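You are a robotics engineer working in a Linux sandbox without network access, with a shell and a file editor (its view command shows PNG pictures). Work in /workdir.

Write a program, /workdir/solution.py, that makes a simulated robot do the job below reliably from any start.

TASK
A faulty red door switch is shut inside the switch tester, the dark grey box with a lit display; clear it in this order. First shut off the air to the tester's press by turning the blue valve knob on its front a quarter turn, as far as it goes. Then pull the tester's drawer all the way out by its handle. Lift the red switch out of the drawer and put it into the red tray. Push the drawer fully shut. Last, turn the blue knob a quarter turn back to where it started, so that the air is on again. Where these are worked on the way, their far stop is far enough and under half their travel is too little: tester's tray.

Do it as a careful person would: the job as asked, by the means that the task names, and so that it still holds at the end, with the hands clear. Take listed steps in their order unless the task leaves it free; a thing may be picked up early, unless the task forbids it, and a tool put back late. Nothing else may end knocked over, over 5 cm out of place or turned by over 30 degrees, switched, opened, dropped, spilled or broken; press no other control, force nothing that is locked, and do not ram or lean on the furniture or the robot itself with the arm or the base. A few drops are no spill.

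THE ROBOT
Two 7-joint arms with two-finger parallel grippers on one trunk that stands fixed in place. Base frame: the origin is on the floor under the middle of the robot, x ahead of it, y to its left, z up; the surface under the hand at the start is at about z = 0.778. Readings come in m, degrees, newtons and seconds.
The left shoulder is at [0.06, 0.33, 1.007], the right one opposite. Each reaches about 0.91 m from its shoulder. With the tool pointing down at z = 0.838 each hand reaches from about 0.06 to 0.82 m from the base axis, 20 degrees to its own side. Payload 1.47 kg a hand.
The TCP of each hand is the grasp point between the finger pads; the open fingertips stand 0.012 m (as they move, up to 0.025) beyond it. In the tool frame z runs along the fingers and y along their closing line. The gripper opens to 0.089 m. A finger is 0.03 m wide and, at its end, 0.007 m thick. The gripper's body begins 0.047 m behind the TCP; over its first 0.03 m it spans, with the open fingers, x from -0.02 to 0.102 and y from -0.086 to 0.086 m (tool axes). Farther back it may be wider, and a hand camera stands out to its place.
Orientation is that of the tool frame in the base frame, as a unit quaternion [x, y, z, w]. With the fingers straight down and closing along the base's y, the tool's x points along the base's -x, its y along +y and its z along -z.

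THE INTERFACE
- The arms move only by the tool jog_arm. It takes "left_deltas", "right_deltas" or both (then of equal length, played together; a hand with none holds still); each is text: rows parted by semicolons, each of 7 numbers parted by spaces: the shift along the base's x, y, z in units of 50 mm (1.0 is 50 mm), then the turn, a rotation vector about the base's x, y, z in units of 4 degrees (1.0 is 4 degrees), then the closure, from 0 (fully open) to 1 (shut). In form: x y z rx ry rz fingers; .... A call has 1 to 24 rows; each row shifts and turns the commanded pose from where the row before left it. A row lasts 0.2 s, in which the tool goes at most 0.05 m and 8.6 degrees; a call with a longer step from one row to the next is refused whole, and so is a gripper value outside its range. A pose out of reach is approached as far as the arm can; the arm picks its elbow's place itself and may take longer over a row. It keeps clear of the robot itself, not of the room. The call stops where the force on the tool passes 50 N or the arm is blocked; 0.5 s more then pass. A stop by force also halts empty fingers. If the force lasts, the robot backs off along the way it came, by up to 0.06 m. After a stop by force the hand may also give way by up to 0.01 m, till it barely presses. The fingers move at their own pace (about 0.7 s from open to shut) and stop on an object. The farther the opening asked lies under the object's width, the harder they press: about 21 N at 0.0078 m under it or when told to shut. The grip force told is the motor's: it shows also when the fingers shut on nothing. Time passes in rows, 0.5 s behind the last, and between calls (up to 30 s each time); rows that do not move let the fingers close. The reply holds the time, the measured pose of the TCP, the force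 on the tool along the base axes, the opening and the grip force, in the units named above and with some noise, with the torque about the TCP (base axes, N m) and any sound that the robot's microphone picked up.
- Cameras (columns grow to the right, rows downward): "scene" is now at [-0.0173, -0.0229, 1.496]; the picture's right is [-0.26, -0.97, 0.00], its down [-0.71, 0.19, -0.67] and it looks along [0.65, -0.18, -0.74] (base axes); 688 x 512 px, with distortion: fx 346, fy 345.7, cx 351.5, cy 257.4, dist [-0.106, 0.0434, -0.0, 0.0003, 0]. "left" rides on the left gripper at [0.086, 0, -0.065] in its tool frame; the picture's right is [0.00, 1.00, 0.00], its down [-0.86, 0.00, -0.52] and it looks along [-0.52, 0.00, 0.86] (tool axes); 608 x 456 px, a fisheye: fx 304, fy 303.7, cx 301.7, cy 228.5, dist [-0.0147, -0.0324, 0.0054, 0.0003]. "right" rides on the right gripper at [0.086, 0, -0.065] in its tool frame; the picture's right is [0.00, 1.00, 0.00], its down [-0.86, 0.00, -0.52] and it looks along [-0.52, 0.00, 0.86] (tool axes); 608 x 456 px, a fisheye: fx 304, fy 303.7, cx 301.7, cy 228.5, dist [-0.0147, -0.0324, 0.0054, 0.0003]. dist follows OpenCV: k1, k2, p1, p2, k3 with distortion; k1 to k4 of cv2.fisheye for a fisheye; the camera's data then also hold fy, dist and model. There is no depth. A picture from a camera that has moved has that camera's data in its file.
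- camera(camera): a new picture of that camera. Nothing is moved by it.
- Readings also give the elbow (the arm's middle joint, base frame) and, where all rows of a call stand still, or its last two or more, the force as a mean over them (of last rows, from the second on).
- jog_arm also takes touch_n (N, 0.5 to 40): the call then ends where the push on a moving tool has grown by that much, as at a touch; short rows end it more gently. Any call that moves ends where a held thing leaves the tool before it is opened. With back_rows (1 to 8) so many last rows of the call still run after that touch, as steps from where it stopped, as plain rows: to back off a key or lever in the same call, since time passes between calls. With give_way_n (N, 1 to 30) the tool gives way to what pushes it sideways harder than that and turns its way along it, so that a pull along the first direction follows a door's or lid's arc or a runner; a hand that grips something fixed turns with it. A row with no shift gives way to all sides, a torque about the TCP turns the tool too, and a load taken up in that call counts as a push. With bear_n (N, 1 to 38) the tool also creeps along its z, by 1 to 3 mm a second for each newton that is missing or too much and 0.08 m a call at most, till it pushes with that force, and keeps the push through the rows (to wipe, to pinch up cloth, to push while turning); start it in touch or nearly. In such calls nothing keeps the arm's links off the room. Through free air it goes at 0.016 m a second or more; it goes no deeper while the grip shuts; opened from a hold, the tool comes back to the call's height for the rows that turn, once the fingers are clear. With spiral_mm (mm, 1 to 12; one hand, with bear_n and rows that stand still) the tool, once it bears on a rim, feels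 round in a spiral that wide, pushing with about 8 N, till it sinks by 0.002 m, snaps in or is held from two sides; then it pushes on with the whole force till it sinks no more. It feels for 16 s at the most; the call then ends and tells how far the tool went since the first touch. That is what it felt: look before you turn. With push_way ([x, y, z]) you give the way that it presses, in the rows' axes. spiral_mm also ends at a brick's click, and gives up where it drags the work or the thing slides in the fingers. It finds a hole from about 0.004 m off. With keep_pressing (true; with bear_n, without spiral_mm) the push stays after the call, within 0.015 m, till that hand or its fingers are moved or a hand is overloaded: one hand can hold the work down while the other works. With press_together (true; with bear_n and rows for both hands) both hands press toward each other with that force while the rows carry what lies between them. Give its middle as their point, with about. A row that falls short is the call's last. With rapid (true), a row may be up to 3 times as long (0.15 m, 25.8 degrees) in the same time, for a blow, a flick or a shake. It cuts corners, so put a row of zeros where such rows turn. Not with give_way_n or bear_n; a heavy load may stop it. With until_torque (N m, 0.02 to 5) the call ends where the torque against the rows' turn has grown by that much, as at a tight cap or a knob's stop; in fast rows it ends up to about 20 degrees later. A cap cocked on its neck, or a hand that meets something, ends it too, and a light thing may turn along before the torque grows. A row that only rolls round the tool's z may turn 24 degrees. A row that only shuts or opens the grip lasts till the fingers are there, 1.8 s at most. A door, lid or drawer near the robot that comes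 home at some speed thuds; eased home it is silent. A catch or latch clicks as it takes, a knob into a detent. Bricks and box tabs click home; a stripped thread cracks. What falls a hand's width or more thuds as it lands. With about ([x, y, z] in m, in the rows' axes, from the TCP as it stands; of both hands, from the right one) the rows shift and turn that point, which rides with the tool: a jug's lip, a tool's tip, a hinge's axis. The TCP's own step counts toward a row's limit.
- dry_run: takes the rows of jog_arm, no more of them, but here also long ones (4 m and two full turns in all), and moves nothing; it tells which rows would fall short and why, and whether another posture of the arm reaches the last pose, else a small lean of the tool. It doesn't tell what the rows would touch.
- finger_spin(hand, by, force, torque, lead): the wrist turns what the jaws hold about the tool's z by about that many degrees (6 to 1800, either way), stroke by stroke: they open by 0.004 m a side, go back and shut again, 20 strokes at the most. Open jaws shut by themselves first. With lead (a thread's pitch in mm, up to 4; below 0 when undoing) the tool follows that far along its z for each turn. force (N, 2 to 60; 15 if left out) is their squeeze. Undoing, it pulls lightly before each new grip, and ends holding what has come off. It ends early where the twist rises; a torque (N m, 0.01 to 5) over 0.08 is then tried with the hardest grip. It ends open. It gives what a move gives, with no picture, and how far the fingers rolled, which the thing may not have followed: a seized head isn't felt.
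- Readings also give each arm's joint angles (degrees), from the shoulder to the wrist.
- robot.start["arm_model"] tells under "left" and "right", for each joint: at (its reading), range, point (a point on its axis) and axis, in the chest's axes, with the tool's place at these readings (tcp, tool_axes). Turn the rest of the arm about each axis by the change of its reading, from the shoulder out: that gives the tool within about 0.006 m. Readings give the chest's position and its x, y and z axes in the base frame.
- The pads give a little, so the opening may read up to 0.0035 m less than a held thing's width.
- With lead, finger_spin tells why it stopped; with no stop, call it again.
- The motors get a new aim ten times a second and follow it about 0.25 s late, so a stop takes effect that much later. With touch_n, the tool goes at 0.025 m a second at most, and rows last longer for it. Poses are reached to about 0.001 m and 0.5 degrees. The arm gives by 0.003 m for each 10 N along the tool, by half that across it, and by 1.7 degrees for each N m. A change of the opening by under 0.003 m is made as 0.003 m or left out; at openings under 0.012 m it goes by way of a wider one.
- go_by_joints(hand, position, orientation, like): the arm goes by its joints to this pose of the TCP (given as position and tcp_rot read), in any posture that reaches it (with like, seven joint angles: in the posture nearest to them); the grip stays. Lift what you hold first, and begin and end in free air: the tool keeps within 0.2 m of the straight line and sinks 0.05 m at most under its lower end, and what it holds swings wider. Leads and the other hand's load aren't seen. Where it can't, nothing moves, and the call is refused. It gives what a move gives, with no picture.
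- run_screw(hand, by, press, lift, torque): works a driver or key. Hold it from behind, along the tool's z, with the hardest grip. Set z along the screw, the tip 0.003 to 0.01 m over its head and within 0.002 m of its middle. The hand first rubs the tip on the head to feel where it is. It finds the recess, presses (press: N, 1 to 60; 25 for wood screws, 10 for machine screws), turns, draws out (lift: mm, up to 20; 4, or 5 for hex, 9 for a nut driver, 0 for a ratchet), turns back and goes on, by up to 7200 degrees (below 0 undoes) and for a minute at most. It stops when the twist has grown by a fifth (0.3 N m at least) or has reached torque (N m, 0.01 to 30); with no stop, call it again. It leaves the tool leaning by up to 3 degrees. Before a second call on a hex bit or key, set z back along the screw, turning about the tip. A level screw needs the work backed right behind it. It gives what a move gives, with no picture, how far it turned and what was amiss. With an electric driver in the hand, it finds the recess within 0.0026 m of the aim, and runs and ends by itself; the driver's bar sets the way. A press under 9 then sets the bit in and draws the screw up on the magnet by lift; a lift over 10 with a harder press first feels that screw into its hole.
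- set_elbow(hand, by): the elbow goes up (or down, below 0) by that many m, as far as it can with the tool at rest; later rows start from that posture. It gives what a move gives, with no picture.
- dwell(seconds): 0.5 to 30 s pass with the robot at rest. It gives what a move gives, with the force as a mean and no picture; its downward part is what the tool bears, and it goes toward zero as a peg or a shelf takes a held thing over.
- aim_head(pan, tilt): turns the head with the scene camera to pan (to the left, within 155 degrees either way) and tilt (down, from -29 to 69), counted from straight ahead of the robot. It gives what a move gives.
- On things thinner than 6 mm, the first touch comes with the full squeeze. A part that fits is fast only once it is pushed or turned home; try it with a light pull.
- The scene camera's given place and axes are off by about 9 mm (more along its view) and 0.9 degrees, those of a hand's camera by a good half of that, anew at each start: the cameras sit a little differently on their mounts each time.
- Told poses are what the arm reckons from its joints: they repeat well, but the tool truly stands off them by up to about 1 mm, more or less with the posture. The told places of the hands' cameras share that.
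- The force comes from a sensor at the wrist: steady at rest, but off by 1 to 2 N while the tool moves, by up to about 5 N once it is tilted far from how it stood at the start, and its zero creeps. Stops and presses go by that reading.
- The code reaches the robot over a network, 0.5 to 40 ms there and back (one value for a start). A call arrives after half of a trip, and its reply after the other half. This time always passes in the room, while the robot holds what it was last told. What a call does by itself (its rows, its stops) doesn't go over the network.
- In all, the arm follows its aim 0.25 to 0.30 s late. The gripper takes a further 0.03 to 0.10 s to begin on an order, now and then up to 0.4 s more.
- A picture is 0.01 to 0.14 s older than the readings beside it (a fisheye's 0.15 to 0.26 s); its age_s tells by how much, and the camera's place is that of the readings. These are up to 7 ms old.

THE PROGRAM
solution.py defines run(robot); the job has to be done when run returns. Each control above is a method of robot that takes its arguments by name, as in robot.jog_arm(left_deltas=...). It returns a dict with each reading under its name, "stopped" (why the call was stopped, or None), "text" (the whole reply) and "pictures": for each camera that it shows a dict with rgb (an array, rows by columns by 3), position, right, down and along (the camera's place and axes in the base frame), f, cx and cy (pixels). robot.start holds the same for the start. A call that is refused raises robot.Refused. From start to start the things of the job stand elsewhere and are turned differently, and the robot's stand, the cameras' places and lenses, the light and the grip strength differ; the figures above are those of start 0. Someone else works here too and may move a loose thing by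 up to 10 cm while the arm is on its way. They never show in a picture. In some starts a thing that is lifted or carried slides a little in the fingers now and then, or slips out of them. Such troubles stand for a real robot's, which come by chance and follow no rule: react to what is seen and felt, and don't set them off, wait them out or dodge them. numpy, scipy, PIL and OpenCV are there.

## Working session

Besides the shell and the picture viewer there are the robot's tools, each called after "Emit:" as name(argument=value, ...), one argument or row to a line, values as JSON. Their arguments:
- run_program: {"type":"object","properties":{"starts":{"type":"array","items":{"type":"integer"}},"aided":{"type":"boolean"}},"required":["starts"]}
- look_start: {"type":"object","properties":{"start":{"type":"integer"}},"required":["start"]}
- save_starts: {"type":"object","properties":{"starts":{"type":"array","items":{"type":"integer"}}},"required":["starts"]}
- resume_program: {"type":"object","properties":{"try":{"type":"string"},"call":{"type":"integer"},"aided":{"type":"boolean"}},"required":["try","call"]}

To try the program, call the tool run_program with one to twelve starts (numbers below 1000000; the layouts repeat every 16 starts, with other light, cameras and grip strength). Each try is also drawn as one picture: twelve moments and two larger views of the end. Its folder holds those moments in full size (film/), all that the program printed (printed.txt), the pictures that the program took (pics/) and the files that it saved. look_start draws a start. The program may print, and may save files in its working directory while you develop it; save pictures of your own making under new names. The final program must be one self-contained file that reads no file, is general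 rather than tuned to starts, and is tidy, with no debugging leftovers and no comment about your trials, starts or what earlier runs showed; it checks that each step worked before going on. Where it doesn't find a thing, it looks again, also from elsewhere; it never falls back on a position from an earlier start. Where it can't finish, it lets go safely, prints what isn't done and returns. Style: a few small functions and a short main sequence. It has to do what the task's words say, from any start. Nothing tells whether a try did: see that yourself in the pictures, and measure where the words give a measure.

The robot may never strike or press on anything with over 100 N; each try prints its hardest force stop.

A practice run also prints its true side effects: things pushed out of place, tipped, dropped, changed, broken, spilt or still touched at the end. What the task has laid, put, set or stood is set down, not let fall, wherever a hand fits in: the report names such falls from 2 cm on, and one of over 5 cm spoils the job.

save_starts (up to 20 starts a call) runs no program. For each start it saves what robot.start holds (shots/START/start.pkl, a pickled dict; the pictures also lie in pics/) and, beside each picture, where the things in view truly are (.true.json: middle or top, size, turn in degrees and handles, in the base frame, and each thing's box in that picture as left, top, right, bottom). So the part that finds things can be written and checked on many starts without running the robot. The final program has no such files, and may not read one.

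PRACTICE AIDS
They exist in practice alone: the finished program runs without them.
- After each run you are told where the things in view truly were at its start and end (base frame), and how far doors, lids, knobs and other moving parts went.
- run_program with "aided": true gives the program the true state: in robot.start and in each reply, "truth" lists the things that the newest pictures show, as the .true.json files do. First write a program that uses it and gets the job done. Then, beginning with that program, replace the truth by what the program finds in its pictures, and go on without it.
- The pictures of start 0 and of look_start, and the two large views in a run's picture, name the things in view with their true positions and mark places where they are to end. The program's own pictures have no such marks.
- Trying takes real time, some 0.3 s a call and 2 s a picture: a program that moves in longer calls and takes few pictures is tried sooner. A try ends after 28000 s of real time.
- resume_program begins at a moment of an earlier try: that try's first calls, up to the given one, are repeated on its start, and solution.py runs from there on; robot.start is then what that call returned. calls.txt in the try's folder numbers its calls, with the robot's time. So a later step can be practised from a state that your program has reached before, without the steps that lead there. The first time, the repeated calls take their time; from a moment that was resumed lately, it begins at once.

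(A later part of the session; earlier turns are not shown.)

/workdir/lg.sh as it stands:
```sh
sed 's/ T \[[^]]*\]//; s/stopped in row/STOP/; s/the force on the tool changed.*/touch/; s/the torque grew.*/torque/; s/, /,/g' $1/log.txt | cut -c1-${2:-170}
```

Emit:
run_program(
  starts=[23,24,25,26,27,29,30,31],
)

```text
start 23: the program ran to its end; ended at 142 s after 86 calls; force stops 0; side effects: none; picture: runs/009_start23/film.png
truly, at the start (base frame, m): tester's air valve middle [0.808, 0.195, 0.968], turned to 90.0 degrees (shut 0.0, open 90.0); tester's tray middle [0.903, 0.297, 0.837], slid to 0.0 (shut 0.0, open 0.19); red reject tray middle [0.404, 0.077, 0.8], turned 95.0 degrees; parts scale tare button middle [0.719, -0.075, 0.799], slid to -0.0 (shut 0.0, open 0.002); green OK tray middle [0.63, 0.135, 0.802], turned -90.0 degrees; rubber cover middle [0.614, 0.401, 0.791], turned -90.0 degrees; covered door switch middle [0.631, 0.401, 0.791], turned -90.0 degrees; parts scale middle [0.805, -0.02, 0.789], turned -90.0 degrees
truly, at the end (base frame, m): tester's air valve middle [0.808, 0.195, 0.968], turned to 90.0 degrees (shut 0.0, open 90.0); tester's tray middle [0.903, 0.297, 0.837], slid to 0.0 (shut 0.0, open 0.19); red master switch middle [0.407, 0.076, 0.791], turned -90.0 degrees; red reject tray middle [0.405, 0.077, 0.8], turned 95.0 degrees; count reset button middle [0.815, 0.265, 0.968], slid to -0.0 (shut 0.0, open 0.004); start button middle [0.815, 0.335, 0.968], slid to -0.0 (shut 0.0, open 0.004); tester's power switch middle [0.808, 0.405, 0.968], turned to 90.0 degrees (shut 0.0, open 90.0); green OK tray middle [0.63, 0.135, 0.802], turned -90.0 degrees; rubber cover middle [0.614, 0.401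, 0.791], turned -90.0 degrees; rubber cover middle [0.659, 0.393, 0.791], turned -90.0 degrees; covered door switch middle [0.631, 0.401, 0.791], turned -90.0 degrees; covered door switch middle [0.676, 0.393, 0.791], turned -90.0 degrees; rubber cover middle [0.39, 0.076, 0.794], turned -90.0 degrees; bare door switch middle [0.775, 0.501, 0.801], turned -74.0 degrees; bare door switch middle [0.79, 0.526, 0.811], turned -67.0 degrees; bare door switch middle [0.808, 0.498, 0.788], turned 12.0 degrees
truly, parts that move: tester's air valve turns from 0 (shut) to 90 (open) degrees: 90 at the start, -0 to 90 on the way, 90 at the end; tester's tray slides from 0 (shut) to 190 (open) mm: 0 at the start, 0 to 190 on the way, 0 at the end; parts scale tare button slides from 0 (shut) to 2 (open) mm: -0 at the start, -0 to -0 on the way, -0 at the end; start button slides from 0 (shut) to 4 (open) mm: -0 at the start, -0 to -0 on the way, -0 at the end; count reset button slides from 0 (shut) to 4 (open) mm: -0 at the start, -0 to -0 on the way, -0 at the end; tester's power switch turns from 0 (shut) to 90 (open) degrees: 90 at the start, 90 to 90 on the way, 90 at the end; cover's boot slides from 0 (shut) to 4 (open) mm: 0 at the start, 0 to 0 on the way, 0 at the end; switch plunger slides from 0 (shut) to 8 (open) mm: 0 at the start, 0 to 0.1 on the way, -0 at the end

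start 24: the program ran to its end; ended at 146 s after 86 calls; force stops 0; side effects: none; picture: runs/009_start24/film.png
truly, at the start (base frame, m): tester's air valve middle [0.758, 0.045, 0.968], turned to 90.0 degrees (shut 0.0, open 90.0); tester's tray middle [0.853, 0.147, 0.837], slid to 0.0 (shut 0.0, open 0.19); red reject tray middle [0.379, 0.066, 0.8], turned -170.0 degrees; green OK tray middle [0.58, -0.015, 0.802], turned -90.0 degrees
truly, at the end (base frame, m): tester's air valve middle [0.758, 0.045, 0.968], turned to 90.0 degrees (shut 0.0, open 90.0); tester's tray middle [0.853, 0.147, 0.837], slid to -0.0 (shut 0.0, open 0.19); red master switch middle [0.382, 0.058, 0.793], turned -151.0 degrees; red reject tray middle [0.379, 0.066, 0.8], turned -170.0 degrees; count reset button middle [0.765, 0.115, 0.968], slid to -0.0 (shut 0.0, open 0.004); start button middle [0.765, 0.185, 0.968], slid to -0.0 (shut 0.0, open 0.004); tester's power switch middle [0.758, 0.255, 0.968], turned to 90.0 degrees (shut 0.0, open 90.0); green OK tray middle [0.58, -0.015, 0.802], turned -90.0 degrees; rubber cover middle [0.564, 0.251, 0.791], turned -90.0 degrees; rubber cover middle [0.609, 0.243, 0.791], turned -90.0 degrees; covered door switch middle [0.581, 0.251, 0.791], turned -90.0 degrees; covered door switch middle [0.626, 0.243, 0.791], turned -90.0 degrees; rubber cover middle [0.374, 0.073, 0.793], turned -151.0 degrees; bare door switch middle [0.725, 0.351, 0.801], turned -74.0 degrees; bare door switch middle [0.758, 0.348, 0.788], turned 12.0 degrees; bare door switch middle [0.677, 0.411, 0.8], turned 40.0 degrees
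truly, parts that move: tester's air valve turns from 0 (shut) to 90 (open) degrees: 90 at the start, -0 to 90 on the way, 90 at the end; tester's tray slides from 0 (shut) to 190 (open) mm: 0 at the start, 0 to 190 on the way, -0 at the end; count reset button slides from 0 (shut) to 4 (open) mm: -0 at the start, -0 to -0 on the way, -0 at the end; start button slides from 0 (shut) to 4 (open) mm: -0 at the start, -0 to -0 on the way, -0 at the end; tester's power switch turns from 0 (shut) to 90 (open) degrees: 90 at the start, 90 to 90 on the way, 90 at the end; cover's boot slides from 0 (shut) to 4 (open) mm: 0 at the start, 0 to 0 on the way, 0 at the end; switch plunger slides from 0 (shut) to 8 (open) mm: 0 at the start, 0 to 0.1 on the way, -0 at the end; tester's ram slides from 0 (shut) to 27 (open) mm: -0 at the start, -0 to -0 on the way, -0 at the end

start 25: the program ran to its end; ended at 149 s after 86 calls; force stops 0; side effects: none; picture: runs/009_start25/film.png
truly, at the start (base frame, m): tester's air valve middle [0.758, -0.255, 0.968], turned to 90.0 degrees (shut 0.0, open 90.0); tester's tray middle [0.853, -0.153, 0.837], slid to 0.0 (shut 0.0, open 0.19); red reject tray middle [0.369, -0.187, 0.8], turned 137.0 degrees; green OK tray middle [0.58, -0.315, 0.802], turned -90.0 degrees; count reset button middle [0.765, -0.185, 0.968], slid to -0.0 (shut 0.0, open 0.004); rubber cover middle [0.564, -0.049, 0.791], turned -90.0 degrees
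truly, at the end (base frame, m): tester's air valve middle [0.758, -0.255, 0.968], turned to 90.0 degrees (shut 0.0, open 90.0); tester's tray middle [0.853, -0.153, 0.837], slid to -0.0 (shut 0.0, open 0.19); red master switch middle [0.372, -0.183, 0.793], turned -64.0 degrees; red reject tray middle [0.369, -0.187, 0.8], turned 137.0 degrees; count reset button middle [0.765, -0.185, 0.968], slid to -0.0 (shut 0.0, open 0.004); start button middle [0.765, -0.115, 0.968], slid to -0.0 (shut 0.0, open 0.004); tester's power switch middle [0.758, -0.045, 0.968], turned to 90.0 degrees (shut 0.0, open 90.0); green OK tray middle [0.58, -0.315, 0.802], turned -90.0 degrees; rubber cover middle [0.564, -0.049, 0.791], turned -90.0 degrees; rubber cover middle [0.609, -0.057, 0.791], turned -90.0 degrees; covered door switch middle [0.581, -0.049, 0.791], turned -90.0 degrees; covered door switch middle [0.626, -0.057, 0.791], turned -90.0 degrees; cover's boot middle [0.599, -0.043, 0.791], slid to 0.0 (shut 0.0, open 0.004); cover's boot middle [0.554, -0.035, 0.791], slid to 0.0 (shut 0.0, open 0.004); rubber cover middle [0.357, -0.19, 0.793], turned -64.0 degrees; bare door switch middle [0.725, 0.051, 0.801], turned -74.0 degrees
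truly, parts that move: tester's air valve turns from 0 (shut) to 90 (open) degrees: 90 at the start, -0 to 90 on the way, 90 at the end; tester's tray slides from 0 (shut) to 190 (open) mm: 0 at the start, 0 to 190 on the way, -0 at the end; count reset button slides from 0 (shut) to 4 (open) mm: -0 at the start, -0 to -0 on the way, -0 at the end; start button slides from 0 (shut) to 4 (open) mm: -0 at the start, -0 to -0 on the way, -0 at the end; tester's power switch turns from 0 (shut) to 90 (open) degrees: 90 at the start, 90 to 90 on the way, 90 at the end; cover's boot slides from 0 (shut) to 4 (open) mm: 0 at the start, 0 to 0 on the way, 0 at the end; switch plunger slides from 0 (shut) to 8 (open) mm: 0 at the start, 0 to 0.1 on the way, -0 at the end; tester's ram slides from 0 (shut) to 27 (open) mm: -0 at the start, -0 to -0 on the way, -0 at the end

start 26: the program ran to its end; ended at 144 s after 85 calls; force stops 0; side effects: none; picture: runs/009_start26/film.png
truly, at the start (base frame, m): tester's air valve middle [0.808, 0.095, 0.968], turned to 90.0 degrees (shut 0.0, open 90.0); tester's tray middle [0.903, 0.197, 0.837], slid to 0.0 (shut 0.0, open 0.19); red reject tray middle [0.35, 0.281, 0.8], turned -138.0 degrees
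truly, at the end (base frame, m): tester's air valve middle [0.808, 0.095, 0.968], turned to 90.0 degrees (shut 0.0, open 90.0); tester's tray middle [0.903, 0.197, 0.837], slid to -0.0 (shut 0.0, open 0.19); red master switch middle [0.355, 0.276, 0.791], turned -118.0 degrees; red reject tray middle [0.35, 0.281, 0.8], turned -138.0 degrees; count reset button middle [0.815, 0.165, 0.968], slid to -0.0 (shut 0.0, open 0.004); start button middle [0.815, 0.235, 0.968], slid to -0.0 (shut 0.0, open 0.004); tester's power switch middle [0.808, 0.305, 0.968], turned to 90.0 degrees (shut 0.0, open 90.0); green OK tray middle [0.63, 0.035, 0.802], turned -90.0 degrees; rubber cover middle [0.614, 0.301, 0.791], turned -90.0 degrees; rubber cover middle [0.659, 0.293, 0.791], turned -90.0 degrees; covered door switch middle [0.631, 0.301, 0.791], turned -90.0 degrees; covered door switch middle [0.676, 0.293, 0.791], turned -90.0 degrees; rubber cover middle [0.341, 0.284, 0.794], turned -118.0 degrees; bare door switch middle [0.775, 0.401, 0.801], turned -74.0 degrees; bare door switch middle [0.79, 0.426, 0.811], turned -67.0 degrees; bare door switch middle [0.808, 0.398, 0.788], turned 12.0 degrees
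truly, parts that move: tester's air valve turns from 0 (shut) to 90 (open) degrees: 90 at the start, -0 to 90 on the way, 90 at the end; tester's tray slides from 0 (shut) to 190 (open) mm: 0 at the start, 0 to 190 on the way, -0 at the end; start button slides from 0 (shut) to 4 (open) mm: -0 at the start, -0 to -0 on the way, -0 at the end; count reset button slides from 0 (shut) to 4 (open) mm: -0 at the start, -0 to -0 on the way, -0 at the end; tester's power switch turns from 0 (shut) to 90 (open) degrees: 90 at the start, 90 to 90 on the way, 90 at the end; cover's boot slides from 0 (shut) to 4 (open) mm: 0 at the start, 0 to 0 on the way, 0 at the end; tester's ram slides from 0 (shut) to 27 (open) mm: -0 at the start, -0 to -0 on the way, -0 at the end; parts scale tare button slides from 0 (shut) to 2 (open) mm: -0 at the start, -0 to -0 on the way, -0 at the end

start 27: the program ran to its end; ended at 143 s after 86 calls; force stops 0; side effects: none; picture: runs/009_start27/film.png
truly, at the start (base frame, m): tester's air valve middle [0.758, 0.045, 0.968], turned to 90.0 degrees (shut 0.0, open 90.0); tester's tray middle [0.853, 0.147, 0.837], slid to 0.0 (shut 0.0, open 0.19); red reject tray middle [0.414, -0.045, 0.8], turned 105.0 degrees; green OK tray middle [0.58, -0.015, 0.802], turned -90.0 degrees; parts scale tare button middle [0.669, -0.225, 0.799], slid to -0.0 (shut 0.0, open 0.002)
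truly, at the end (base frame, m): tester's air valve middle [0.758, 0.045, 0.968], turned to 90.0 degrees (shut 0.0, open 90.0); tester's tray middle [0.853, 0.147, 0.837], slid to -0.0 (shut 0.0, open 0.19); red master switch middle [0.414, -0.047, 0.791], turned -89.0 degrees; red reject tray middle [0.414, -0.046, 0.8], turned 105.0 degrees; count reset button middle [0.765, 0.115, 0.968], slid to -0.0 (shut 0.0, open 0.004); start button middle [0.765, 0.185, 0.968], slid to -0.0 (shut 0.0, open 0.004); tester's power switch middle [0.758, 0.255, 0.968], turned to 90.0 degrees (shut 0.0, open 90.0); green OK tray middle [0.58, -0.015, 0.802], turned -90.0 degrees; rubber cover middle [0.564, 0.251, 0.791], turned -90.0 degrees; rubber cover middle [0.609, 0.243, 0.791], turned -90.0 degrees; covered door switch middle [0.581, 0.251, 0.791], turned -90.0 degrees; covered door switch middle [0.626, 0.243, 0.791], turned -90.0 degrees; rubber cover middle [0.397, -0.047, 0.794], turned -89.0 degrees; bare door switch middle [0.725, 0.351, 0.801], turned -74.0 degrees; bare door switch middle [0.758, 0.348, 0.788], turned 12.0 degrees; bare door switch middle [0.677, 0.411, 0.8], turned 40.0 degrees
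truly, parts that move: tester's air valve turns from 0 (shut) to 90 (open) degrees: 90 at the start, -0 to 90 on the way, 90 at the end; tester's tray slides from 0 (shut) to 190 (open) mm: 0 at the start, 0 to 190 on the way, -0 at the end; parts scale tare button slides from 0 (shut) to 2 (open) mm: -0 at the start, -0 to -0 on the way, -0 at the end; count reset button slides from 0 (shut) to 4 (open) mm: -0 at the start, -0 to -0 on the way, -0 at the end; start button slides from 0 (shut) to 4 (open) mm: -0 at the start, -0 to -0 on the way, -0 at the end; tester's power switch turns from 0 (shut) to 90 (open) degrees: 90 at the start, 90 to 90 on the way, 90 at the end; cover's boot slides from 0 (shut) to 4 (open) mm: 0 at the start, 0 to 0 on the way, 0 at the end; switch plunger slides from 0 (shut) to 8 (open) mm: 0 at the start, 0 to 0.1 on the way, -0 at the end

start 29: the program ran to its end; ended at 137 s after 85 calls; force stops 0; side effects: none; picture: runs/009_start29/film.png
truly, at the start (base frame, m): tester's air valve middle [0.858, 0.145, 0.968], turned to 90.0 degrees (shut 0.0, open 90.0); tester's tray middle [0.953, 0.247, 0.837], slid to 0.0 (shut 0.0, open 0.19); red reject tray middle [0.525, 0.286, 0.802], turned 167.0 degrees; rubber cover middle [0.664, 0.351, 0.791], turned -90.0 degrees
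truly, at the end (base frame, m): tester's air valve middle [0.858, 0.145, 0.968], turned to 90.0 degrees (shut 0.0, open 90.0); tester's tray middle [0.953, 0.247, 0.837], slid to -0.0 (shut 0.0, open 0.19); red reject tray middle [0.525, 0.286, 0.802], turned 167.0 degrees; count reset button middle [0.865, 0.215, 0.968], slid to -0.0 (shut 0.0, open 0.004); start button middle [0.865, 0.285, 0.968], slid to -0.0 (shut 0.0, open 0.004); tester's power switch middle [0.858, 0.355, 0.968], turned to 90.0 degrees (shut 0.0, open 90.0); green OK tray middle [0.68, 0.085, 0.802], turned -90.0 degrees; rubber cover middle [0.664, 0.351, 0.791], turned -90.0 degrees; rubber cover middle [0.709, 0.343, 0.791], turned -90.0 degrees; rubber cover middle [0.52, 0.277, 0.795], turned -32.0 degrees; covered door switch middle [0.681, 0.351, 0.791], turned -90.0 degrees; covered door switch middle [0.726, 0.343, 0.791], turned -90.0 degrees; bare door switch middle [0.825, 0.451, 0.801], turned -74.0 degrees; bare door switch middle [0.84, 0.476, 0.811], turned -67.0 degrees; bare door switch middle [0.858, 0.448, 0.788], turned 12.0 degrees; bare door switch middle [0.777, 0.511, 0.8], turned 40.0 degrees
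truly, parts that move: tester's air valve turns from 0 (shut) to 90 (open) degrees: 90 at the start, -0 to 90 on the way, 90 at the end; tester's tray slides from 0 (shut) to 190 (open) mm: 0 at the start, 0 to 190 on the way, -0 at the end; start button slides from 0 (shut) to 4 (open) mm: -0 at the start, -0 to -0 on the way, -0 at the end; count reset button slides from 0 (shut) to 4 (open) mm: -0 at the start, -0 to -0 on the way, -0 at the end; tester's power switch turns from 0 (shut) to 90 (open) degrees: 90 at the start, 90 to 90 on the way, 90 at the end; cover's boot slides from 0 (shut) to 4 (open) mm: 0 at the start, 0 to 0 on the way, 0 at the end; switch plunger slides from 0 (shut) to 8 (open) mm: 0 at the start, 0 to 0.1 on the way, 0.1 at the end; tester's ram slides from 0 (shut) to 27 (open) mm: -0 at the start, -0 to -0 on the way, -0 at the end

start 30: the program ran to its end; ended at 142 s after 85 calls; force stops 0; side effects: none; picture: runs/009_start30/film.png
truly, at the start (base frame, m): tester's air valve middle [0.758, 0.045, 0.968], turned to 90.0 degrees (shut 0.0, open 90.0); tester's tray middle [0.853, 0.147, 0.837], slid to 0.0 (shut 0.0, open 0.19); red reject tray middle [0.402, -0.046, 0.8], turned 111.0 degrees; green OK tray middle [0.58, -0.015, 0.802], turned -90.0 degrees; rubber cover middle [0.564, 0.251, 0.791], turned -90.0 degrees; covered door switch middle [0.581, 0.251, 0.791], turned -90.0 degrees; rubber cover middle [0.609, 0.243, 0.791], turned -90.0 degrees; covered door switch middle [0.626, 0.243, 0.791], turned -90.0 degrees
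truly, at the end (base frame, m): tester's air valve middle [0.758, 0.045, 0.968], turned to 90.0 degrees (shut 0.0, open 90.0); tester's tray middle [0.853, 0.147, 0.837], slid to -0.0 (shut 0.0, open 0.19); red master switch middle [0.403, -0.047, 0.793], turned -87.0 degrees; red reject tray middle [0.402, -0.046, 0.8], turned 111.0 degrees; count reset button middle [0.765, 0.115, 0.968], slid to -0.0 (shut 0.0, open 0.004); start button middle [0.765, 0.185, 0.968], slid to -0.0 (shut 0.0, open 0.004); tester's power switch middle [0.758, 0.255, 0.968], turned to 90.0 degrees (shut 0.0, open 90.0); green OK tray middle [0.58, -0.015, 0.802], turned -90.0 degrees; rubber cover middle [0.609, 0.243, 0.791], turned -90.0 degrees; rubber cover middle [0.564, 0.251, 0.791], turned -90.0 degrees; covered door switch middle [0.581, 0.251, 0.791], turned -90.0 degrees; covered door switch middle [0.626, 0.243, 0.791], turned -90.0 degrees; rubber cover middle [0.386, -0.048, 0.793], turned -87.0 degrees; bare door switch middle [0.725, 0.351, 0.801], turned -74.0 degrees; bare door switch middle [0.758, 0.348, 0.788], turned 12.0 degrees; bare door switch middle [0.677, 0.411, 0.8], turned 40.0 degrees
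truly, parts that move: tester's air valve turns from 0 (shut) to 90 (open) degrees: 90 at the start, -0 to 90 on the way, 90 at the end; tester's tray slides from 0 (shut) to 190 (open) mm: 0 at the start, 0 to 189.1 on the way, -0 at the end; start button slides from 0 (shut) to 4 (open) mm: -0 at the start, -0 to -0 on the way, -0 at the end; count reset button slides from 0 (shut) to 4 (open) mm: -0 at the start, -0 to -0 on the way, -0 at the end; tester's power switch turns from 0 (shut) to 90 (open) degrees: 90 at the start, 90 to 90 on the way, 90 at the end; cover's boot slides from 0 (shut) to 4 (open) mm: 0 at the start, 0 to 0 on the way, 0 at the end; switch plunger slides from 0 (shut) to 8 (open) mm: 0 at the start, 0 to 0.1 on the way, -0 at the end; tester's ram slides from 0 (shut) to 27 (open) mm: -0 at the start, -0 to -0 on the way, -0 at the end

start 31: the program ran to its end; ended at 145 s after 85 calls; force stops 0; side effects: none; picture: runs/009_start31/film.png
truly, at the start (base frame, m): tester's air valve middle [0.758, 0.145, 0.968], turned to 90.0 degrees (shut 0.0, open 90.0); tester's tray middle [0.853, 0.247, 0.837], slid to 0.0 (shut 0.0, open 0.19); red reject tray middle [0.326, 0.081, 0.8], turned 92.0 degrees; tester's power switch middle [0.758, 0.355, 0.968], turned to 90.0 degrees (shut 0.0, open 90.0); rubber cover middle [0.564, 0.351, 0.791], turned -90.0 degrees
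truly, at the end (base frame, m): tester's air valve middle [0.758, 0.145, 0.968], turned to 90.0 degrees (shut 0.0, open 90.0); tester's tray middle [0.853, 0.247, 0.837], slid to -0.0 (shut 0.0, open 0.19); red master switch middle [0.325, 0.08, 0.793], turned -90.0 degrees; red reject tray middle [0.327, 0.081, 0.8], turned 92.0 degrees; count reset button middle [0.765, 0.215, 0.968], slid to -0.0 (shut 0.0, open 0.004); start button middle [0.765, 0.285, 0.968], slid to -0.0 (shut 0.0, open 0.004); tester's power switch middle [0.758, 0.355, 0.968], turned to 90.0 degrees (shut 0.0, open 90.0); green OK tray middle [0.58, 0.085, 0.802], turned -90.0 degrees; rubber cover middle [0.564, 0.351, 0.791], turned -90.0 degrees; rubber cover middle [0.609, 0.343, 0.791], turned -90.0 degrees; covered door switch middle [0.581, 0.351, 0.791], turned -90.0 degrees; covered door switch middle [0.626, 0.343, 0.791], turned -90.0 degrees; rubber cover middle [0.308, 0.08, 0.793], turned -90.0 degrees; bare door switch middle [0.725, 0.451, 0.801], turned -74.0 degrees; bare door switch middle [0.74, 0.476, 0.811], turned -67.0 degrees; bare door switch middle [0.758, 0.448, 0.788], turned 12.0 degrees
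truly, parts that move: tester's air valve turns from 0 (shut) to 90 (open) degrees: 90 at the start, -0 to 90 on the way, 90 at the end; tester's tray slides from 0 (shut) to 190 (open) mm: 0 at the start, 0 to 190 on the way, -0 at the end; tester's power switch turns from 0 (shut) to 90 (open) degrees: 90 at the start, 90 to 90 on the way, 90 at the end; start button slides from 0 (shut) to 4 (open) mm: -0 at the start, -0 to -0 on the way, -0 at the end; count reset button slides from 0 (shut) to 4 (open) mm: -0 at the start, -0 to -0 on the way, -0 at the end; cover's boot slides from 0 (shut) to 4 (open) mm: 0 at the start, 0 to 0 on the way, 0 at the end; switch plunger slides from 0 (shut) to 8 (open) mm: 0 at the start, 0 to 0.1 on the way, -0 at the end; tester's ram slides from 0 (shut) to 27 (open) mm: -0 at the start, -0 to -0 on the way, -0 at the end
```

```bash
cd /workdir && sh lg.sh runs/009_start30 190
```

```text
t 2.6 [0.2494,0.45,1.2004] [-0.6,0.0,0.4] F [0.4,-0.2,0.1] w 0.0888 q [61,-63,-27,107,-31,129,-153]  
t 5.7 [0.2496,-0.4495,1.2004] [-0.4,0.5,0.4] F [0.1,0.3,0.3] w 0.0888 q [54,-60,-27,108,-29,126,-158]  
>> find_tray (F([0.4066,-0.0437,0.823] 112.8),True)
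>> survey (.,F([0.79,0.164,0.968] 0.0),F([0.4066,-0.0437,0.823] 112.8))
t 14.1 [0.5802,0.1637,1.0279] [0.2,-0.3,-0.1] F [-0.4,-0.4,0.4] w 0.0888 q [26,9,11,143,45,-54,-22]  
>> fit_tester (F([0.7714,0.1528,0.9584] 0.9),[0.0,-0.0,-0.0,-0.344,0.137,-0.13])
t 17.1 [0.6116,0.1504,0.9883] [0.1,0.3,-0.1] F [-0.5,-0.5,0.1] w 0.0888 q [28,12,9,121,86,-32,-62]  
>> fit_tester (F([0.7698,0.151,0.9649] 0.9),[0.0,-0.004,-0.006,-0.546,0.422,0.005])
t 21.9 [0.63,0.1192,0.965] [-0.2,0.3,0.1] F [-0.3,-0.2,0.2] w 0.0888 q [39,32,-3,128,42,-63,-102]  
>> fit_tester (F([0.7715,0.1501,0.9685] 0.6),[0.001,-0.007,-0.007,-0.273,0.417,0.187])
t 24.5 [0.662,0.0444,0.9687] [-0.5,0.4,0.2] F [0.0,-0.2,0.6] w 0.0888 q [44,47,-3,106,46,-70,-107]  
>> fit_tester (F([0.7717,0.1501,0.9684] 0.4),[0.001,-0.007,-0.007,-0.176,0.439,0.319])
>> measure_tester F([0.7717,0.1501,0.9684] 0.4)
t 27.4 [0.6643,0.0446,0.9687] [-0.1,0.2,0.3] F [-0.4,0.0,0.2] w 0.0336 q [43,47,-3,106,45,-69,-107]  
t 28.7 [0.7102,0.0448,0.9679] [0.8,0.1,-0.5] F [-0.2,0.0,0.0] w 0.0336 q [42,52,-5,96,45,-63,-109]  
t 30.2 [0.7341,0.0451,0.9689] [-0.3,0.3,0.5] F [-0.6,0.0,-0.1] w 0.0336 q [41,55,-6,90,44,-60,-110]  
t 31.4 [0.7341,0.045,0.9682] None F [0.0,0.5,0.5] w 0.0081 q [40,55,-6,90,44,-60,-110]  
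t 32.1 [0.7341,0.045,0.9682] None F [-0.3,-0.8,0.2] w 0.0081 q [40,55,-6,91,44,-60,-110]  
t 37.4 [0.7341,0.0442,0.9675] None F [-0.9,-0.1,0.6] w 0.0081 q [24,57,19,87,36,-69,-34] STOP 24 (left hand): torque
t 38.5 [0.7341,0.0442,0.9675] None F [-0.3,-0.5,0.2] w 0.0339 q [24,57,19,87,36,-69,-34]  
t 40.1 [0.6593,0.0444,0.969] [-0.1,0.1,0.6] F [0.2,0.1,0.4] w 0.0339 q [24,50,22,105,38,-79,-29]  
>> valve_shows True
>> turn_valve None
t 45.3 [0.6869,0.1479,0.8851] [-0.2,-1.6,-1.7] F [0.0,-0.2,0.6] w 0.0369 q [37,33,-10,119,44,-31,-108]  
t 48.4 [0.7253,0.1514,0.8637] [0.5,1.6,1.4] F [-0.3,-0.2,0.4] w 0.0369 q [34,41,-10,110,41,-29,-106]  
t 49.5 [0.724,0.1512,0.8617] None F [-3.0,0.1,0.5] w 0.0096 q [34,41,-10,111,41,-29,-106]  
t 50.3 [0.724,0.1512,0.8617] None F [-3.3,-0.2,0.2] w 0.0096 q [34,41,-10,111,41,-29,-106]  
t 59.0 [0.5338,0.1511,0.8625] [19.8,1.2,0.8] F [-0.2,4.0,0.4] w 0.0096 q [41,23,0,147,46,-50,-98] STOP 22 (left hand): touch
t 60.2 [0.5327,0.1493,0.8636] None F [0.1,-0.1,-0.1] w 0.0363 q [41,22,0,148,46,-50,-99]  
t 61.3 [0.4997,0.1486,0.8853] [0.5,-0.5,-0.1] F [-0.1,-0.2,0.2] w 0.0363 q [44,16,2,153,53,-50,-102]  
t 62.6 [0.499,0.1488,0.9955] [-0.7,0.2,0.2] F [0.0,0.2,-0.2] w 0.0363 q [47,-3,3,144,83,-40,-138]  
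>> slide_drawer None
t 67.2 [0.6711,0.1892,0.999] [-0.4,-0.2,0.6] F [-0.5,-0.8,0.4] w 0.0888 q [-6,14,22,104,-18,40,-154]  
t 70.3 [0.6719,0.11,0.9998] [-0.1,0.6,1.4] F [0.0,-0.3,0.0] w 0.0888 q [2,19,23,96,-24,45,-143]  
>> cover_beside (0.72792625,F([0.7329,0.1507,0.8554] -8.0))
>> find_switch F([0.7329,0.1507,0.8354] -8.0)
t 72.9 [0.6934,0.1496,0.9583] [-0.8,-0.9,-0.1] F [-0.3,-0.3,0.0] w 0.0699 q [-1,23,22,97,-25,40,-146]  
t 74.2 [0.7158,0.1514,0.9104] [0.6,0.8,-0.8] F [-0.2,0.2,0.2] w 0.0699 q [0,30,19,94,-28,36,-144]  
t 77.5 [0.7358,0.1502,0.8657] [0.2,-0.5,0.1] F [-0.2,-0.2,0.2] w 0.0699 q [2,38,17,90,-30,33,-143]  
t 79.2 [0.736,0.1495,0.8664] None F [0.0,0.0,0.3] w 0.0501 q [2,38,17,90,-30,33,-143]  
t 80.9 [0.7343,0.1499,0.9103] [-0.1,0.4,0.2] F [-0.1,0.1,-0.3] w 0.0501 q [1,34,20,89,-28,38,-145]  
t 82.6 [0.6935,0.15,0.9579] [-0.7,-0.5,-0.5] F [0.2,-0.3,0.1] w 0.0501 q [-2,24,22,97,-24,40,-146]  
>> pick_switch True
t 86.1 [0.3773,-0.0448,0.9594] [0.4,0.4,0.6] F [0.3,0.1,-0.2] w 0.0501 q [14,2,38,118,-9,56,-120]  
>> find_tray (F([0.3963,-0.0472,0.8234] 112.2),True)
t 88.7 [0.3959,-0.0479,0.8832] [-0.4,-0.7,-0.2] F [0.1,0.3,0.1] w 0.0501 q [15,12,36,121,-19,46,-114]  
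>> tray_is_at True
t 94.2 [0.3955,-0.0472,0.8153] [-0.4,0.5,16.9] F [0.1,0.1,-0.1] w 0.0501 q [18,20,32,124,-28,38,-107] STOP 19 (left hand): touch
t 95.2 [0.3968,-0.0472,0.8152] None F [0.0,0.1,0.0] w 0.066 q [18,20,32,124,-28,38,-107]  
t 96.7 [0.3969,-0.0475,0.8858] [0.1,-0.3,0.6] F [0.3,0.1,0.0] w 0.066 q [15,11,37,121,-18,46,-115]  
>> place_switch F([0.3963,-0.0472,0.8234] 112.2)
t 98.2 [0.3656,-0.0482,0.9593] [-1.0,0.1,0.0] F [0.2,0.0,0.1] w 0.0888 q [14,0,39,119,-8,56,-120]  
>> find_tray (F([0.3955,-0.0477,0.8234] 112.2),True)
>> tray_holds_switch True
t 105.7 [0.4973,0.1475,0.8872] [0.2,-0.8,0.4] F [0.1,-1.0,0.0] w 0.0357 q [43,15,3,153,54,-50,-103]  
t 108.2 [0.5354,0.1485,0.8626] [0.5,-0.1,0.3] F [-0.2,-0.3,0.4] w 0.0357 q [42,23,-2,147,46,-49,-98]  
t 109.5 [0.5353,0.1486,0.8622] None F [-0.3,-0.7,0.2] w 0.0096 q [42,23,-2,147,46,-49,-98]  
t 110.2 [0.5353,0.1486,0.8622] None F [0.2,-0.4,-0.1] w 0.0096 q [42,23,-2,147,46,-49,-98]  
t 118.8 [0.7241,0.149,0.8615] [-21.2,-0.9,-0.7] F [-1.1,-5.3,0.6] w 0.0096 q [36,41,-12,111,39,-29,-103] STOP 21 (left hand): touch
t 120.1 [0.7242,0.1493,0.8615] None F [0.1,-0.2,0.2] w 0.0363 q [36,41,-12,111,39,-29,-103]  
t 121.3 [0.6907,0.1502,0.8847] [0.0,1.1,1.4] F [-0.1,0.3,0.3] w 0.0363 q [39,34,-12,119,41,-30,-104]  
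t 122.8 [0.6905,0.1499,0.9948] [-0.2,-0.3,0.1] F [-0.1,0.0,-0.4] w 0.0363 q [72,29,-50,114,68,-9,-124]  
>> slide_drawer None
t 126.2 [0.6641,0.0456,0.9675] [-0.3,1.2,-0.9] F [-0.6,-0.3,0.2] w 0.0333 q [29,49,15,105,41,-76,-26]  
t 127.5 [0.7097,0.0446,0.9683] [0.3,-0.1,-0.1] F [-0.2,-0.4,0.0] w 0.0333 q [29,53,13,95,39,-69,-28]  
t 129.0 [0.7344,0.0448,0.968] [0.0,-0.0,-0.4] F [-0.2,-0.4,0.3] w 0.0333 q [29,56,12,89,39,-66,-30]  
t 130.2 [0.734,0.0444,0.9677] None F [0.1,-0.3,0.3] w 0.0081 q [29,56,11,88,38,-66,-30]  
t 130.9 [0.734,0.0444,0.9677] None F [-0.1,-0.5,0.4] w 0.0081 q [29,56,11,88,38,-66,-30]  
t 136.2 [0.7341,0.0445,0.9681] None F [-0.2,0.6,0.2] w 0.0081 q [46,56,-14,92,46,-57,-105] STOP 24 (left hand): torque
t 137.3 [0.7342,0.0451,0.9685] None F [-0.1,-0.2,0.1] w 0.0339 q [46,56,-15,92,46,-57,-105]  
t 138.9 [0.6587,0.0438,0.9676] [-0.7,-0.5,-0.8] F [-0.2,-0.5,-0.2] w 0.0339 q [51,47,-12,109,47,-66,-102]  
>> valve_shows True
>> turn_valve None
t 141.7 [0.5618,0.0993,1.0289] [-0.2,0.6,0.5] F [-0.2,-0.1,-0.1] w 0.0339 q [55,25,-12,137,47,-73,-101]  
```

```bash
cd /workdir && for s in 23 27 31 29; do echo == $s; sh lg.sh runs/009_start$s 190 | sed -n '/pick_switch/,/tray_holds/p'; done
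```

```text
== 23
>> pick_switch True
t 84.9 [0.3588,0.0849,0.983] [0.6,-0.4,0.2] F [-0.1,-0.1,-0.6] w 0.05 q [8,-25,30,137,9,59,-147]  
>> find_tray (F([0.397,0.0769,0.8244] 95.1),True)
t 88.0 [0.3967,0.0764,0.8844] [-0.3,-0.5,0.0] F [-0.2,-0.1,-0.4] w 0.05 q [4,-8,34,140,-1,40,-140]  
>> tray_is_at True
t 93.5 [0.3968,0.0761,0.8165] [0.2,-0.5,17.1] F [-0.3,-0.1,0.7] w 0.05 q [4,4,34,144,-15,28,-129] STOP 19 (left hand): touch
t 94.5 [0.3968,0.0762,0.8164] None F [0.0,0.0,-0.2] w 0.066 q [4,4,34,144,-15,28,-129]  
t 96.2 [0.3967,0.0763,0.8866] [-0.1,0.1,0.2] F [0.1,-0.1,-0.1] w 0.066 q [5,-8,34,140,-1,40,-140]  
>> place_switch F([0.397,0.0769,0.8244] 95.1)
t 97.6 [0.3671,0.0771,0.9602] [-0.2,0.4,-0.0] F [-0.1,0.1,-0.4] w 0.0887 q [9,-21,30,138,6,54,-144]  
>> find_tray (F([0.3972,0.0764,0.8244] 95.0),True)
>> tray_holds_switch True
== 27
>> pick_switch True
t 86.7 [0.3506,-0.0537,0.9636] [0.1,-0.1,0.8] F [0.3,-0.1,-0.2] w 0.05 q [13,-1,42,120,-7,57,-120]  
>> find_tray (F([0.4042,-0.047,0.8233] 105.5),True)
t 89.7 [0.4041,-0.047,0.8831] [-0.1,0.0,-0.2] F [0.5,-0.4,-0.5] w 0.05 q [13,13,38,120,-20,46,-116]  
>> tray_is_at True
t 95.3 [0.4038,-0.0473,0.8151] [-0.3,-0.4,16.8] F [0.0,-0.3,0.3] w 0.05 q [16,21,34,123,-29,38,-109] STOP 20 (left hand): touch
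t 96.3 [0.4037,-0.0472,0.8151] None F [-0.1,-0.2,0.0] w 0.0659 q [16,21,34,123,-29,38,-109]  
t 97.9 [0.4042,-0.0464,0.885] [0.5,0.8,-0.1] F [0.1,-0.4,-0.1] w 0.0659 q [12,12,39,120,-19,46,-117]  
>> place_switch F([0.4042,-0.047,0.8233] 105.5)
t 99.3 [0.3735,-0.0478,0.9588] [-1.0,-0.5,-0.3] F [0.2,-0.1,0.0] w 0.0887 q [12,1,42,118,-9,56,-122]  
>> find_tray (F([0.4075,-0.0464,0.8233] 105.4),True)
>> tray_holds_switch True
== 31
>> pick_switch True
t 85.4 [0.3029,0.0691,0.9505] [-0.3,-0.8,-0.3] F [-0.2,-0.1,-0.7] w 0.0499 q [28,-27,20,145,4,55,-135]  
>> find_tray (F([0.3192,0.0811,0.8237] 92.3),True)
t 88.0 [0.3195,0.0802,0.8836] [0.3,-0.9,-0.1] F [0.0,-0.2,-0.4] w 0.0499 q [26,-19,20,152,1,41,-134]  
>> tray_is_at True
t 93.6 [0.319,0.0799,0.8165] [-0.2,-0.3,17.8] F [-0.1,-0.3,1.0] w 0.0499 q [24,-8,23,156,-6,26,-128] STOP 19 (left hand): touch
t 94.6 [0.3189,0.08,0.8164] None F [-0.1,-0.1,-0.2] w 0.0661 q [24,-8,23,156,-6,26,-128]  
t 96.2 [0.3186,0.0803,0.8861] [-0.3,0.3,-0.3] F [-0.2,0.0,-0.1] w 0.0661 q [27,-20,20,152,1,41,-134]  
>> place_switch F([0.3192,0.0811,0.8237] 92.3)
t 98.4 [0.2907,0.0802,0.9597] [1.2,-0.8,0.1] F [-0.1,-0.2,-0.1] w 0.0887 q [31,-31,18,147,4,57,-135]  
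>> find_tray (F([0.3184,0.0815,0.8237] 92.6),True)
>> tray_holds_switch True
== 29
>> pick_switch True
t 83.0 [0.5129,0.2567,0.9513] [-0.5,0.5,0.5] F [-0.3,-0.1,0.2] w 0.0499 q [-9,-3,21,124,-8,56,-106]  
>> find_tray (F([0.5237,0.284,0.8226] 167.4),True)
t 85.5 [0.5245,0.2848,0.8832] [0.8,0.8,0.6] F [-0.1,-0.1,0.5] w 0.0499 q [-11,4,19,129,-12,45,-106]  
>> tray_is_at True
t 91.0 [0.5244,0.2848,0.8148] [0.1,0.3,17.2] F [-0.6,0.4,1.1] w 0.0499 q [-10,12,17,131,-19,35,-100] STOP 19 (left hand): touch
t 92.0 [0.5243,0.2848,0.8147] None F [-0.2,0.3,0.6] w 0.066 q [-10,12,17,132,-19,35,-100]  
t 93.6 [0.5237,0.2843,0.8846] [-0.6,-0.5,-0.1] F [-0.8,0.6,0.1] w 0.066 q [-10,3,19,129,-12,45,-106]  
>> place_switch F([0.5237,0.284,0.8226] 167.4)
t 95.0 [0.5076,0.259,0.958] [-0.1,0.0,-0.4] F [-0.7,0.0,0.4] w 0.0888 q [-8,-5,20,125,-7,57,-107]  
>> find_tray (F([0.5232,0.2811,0.8226] 167.4),True)
>> tray_holds_switch True
```

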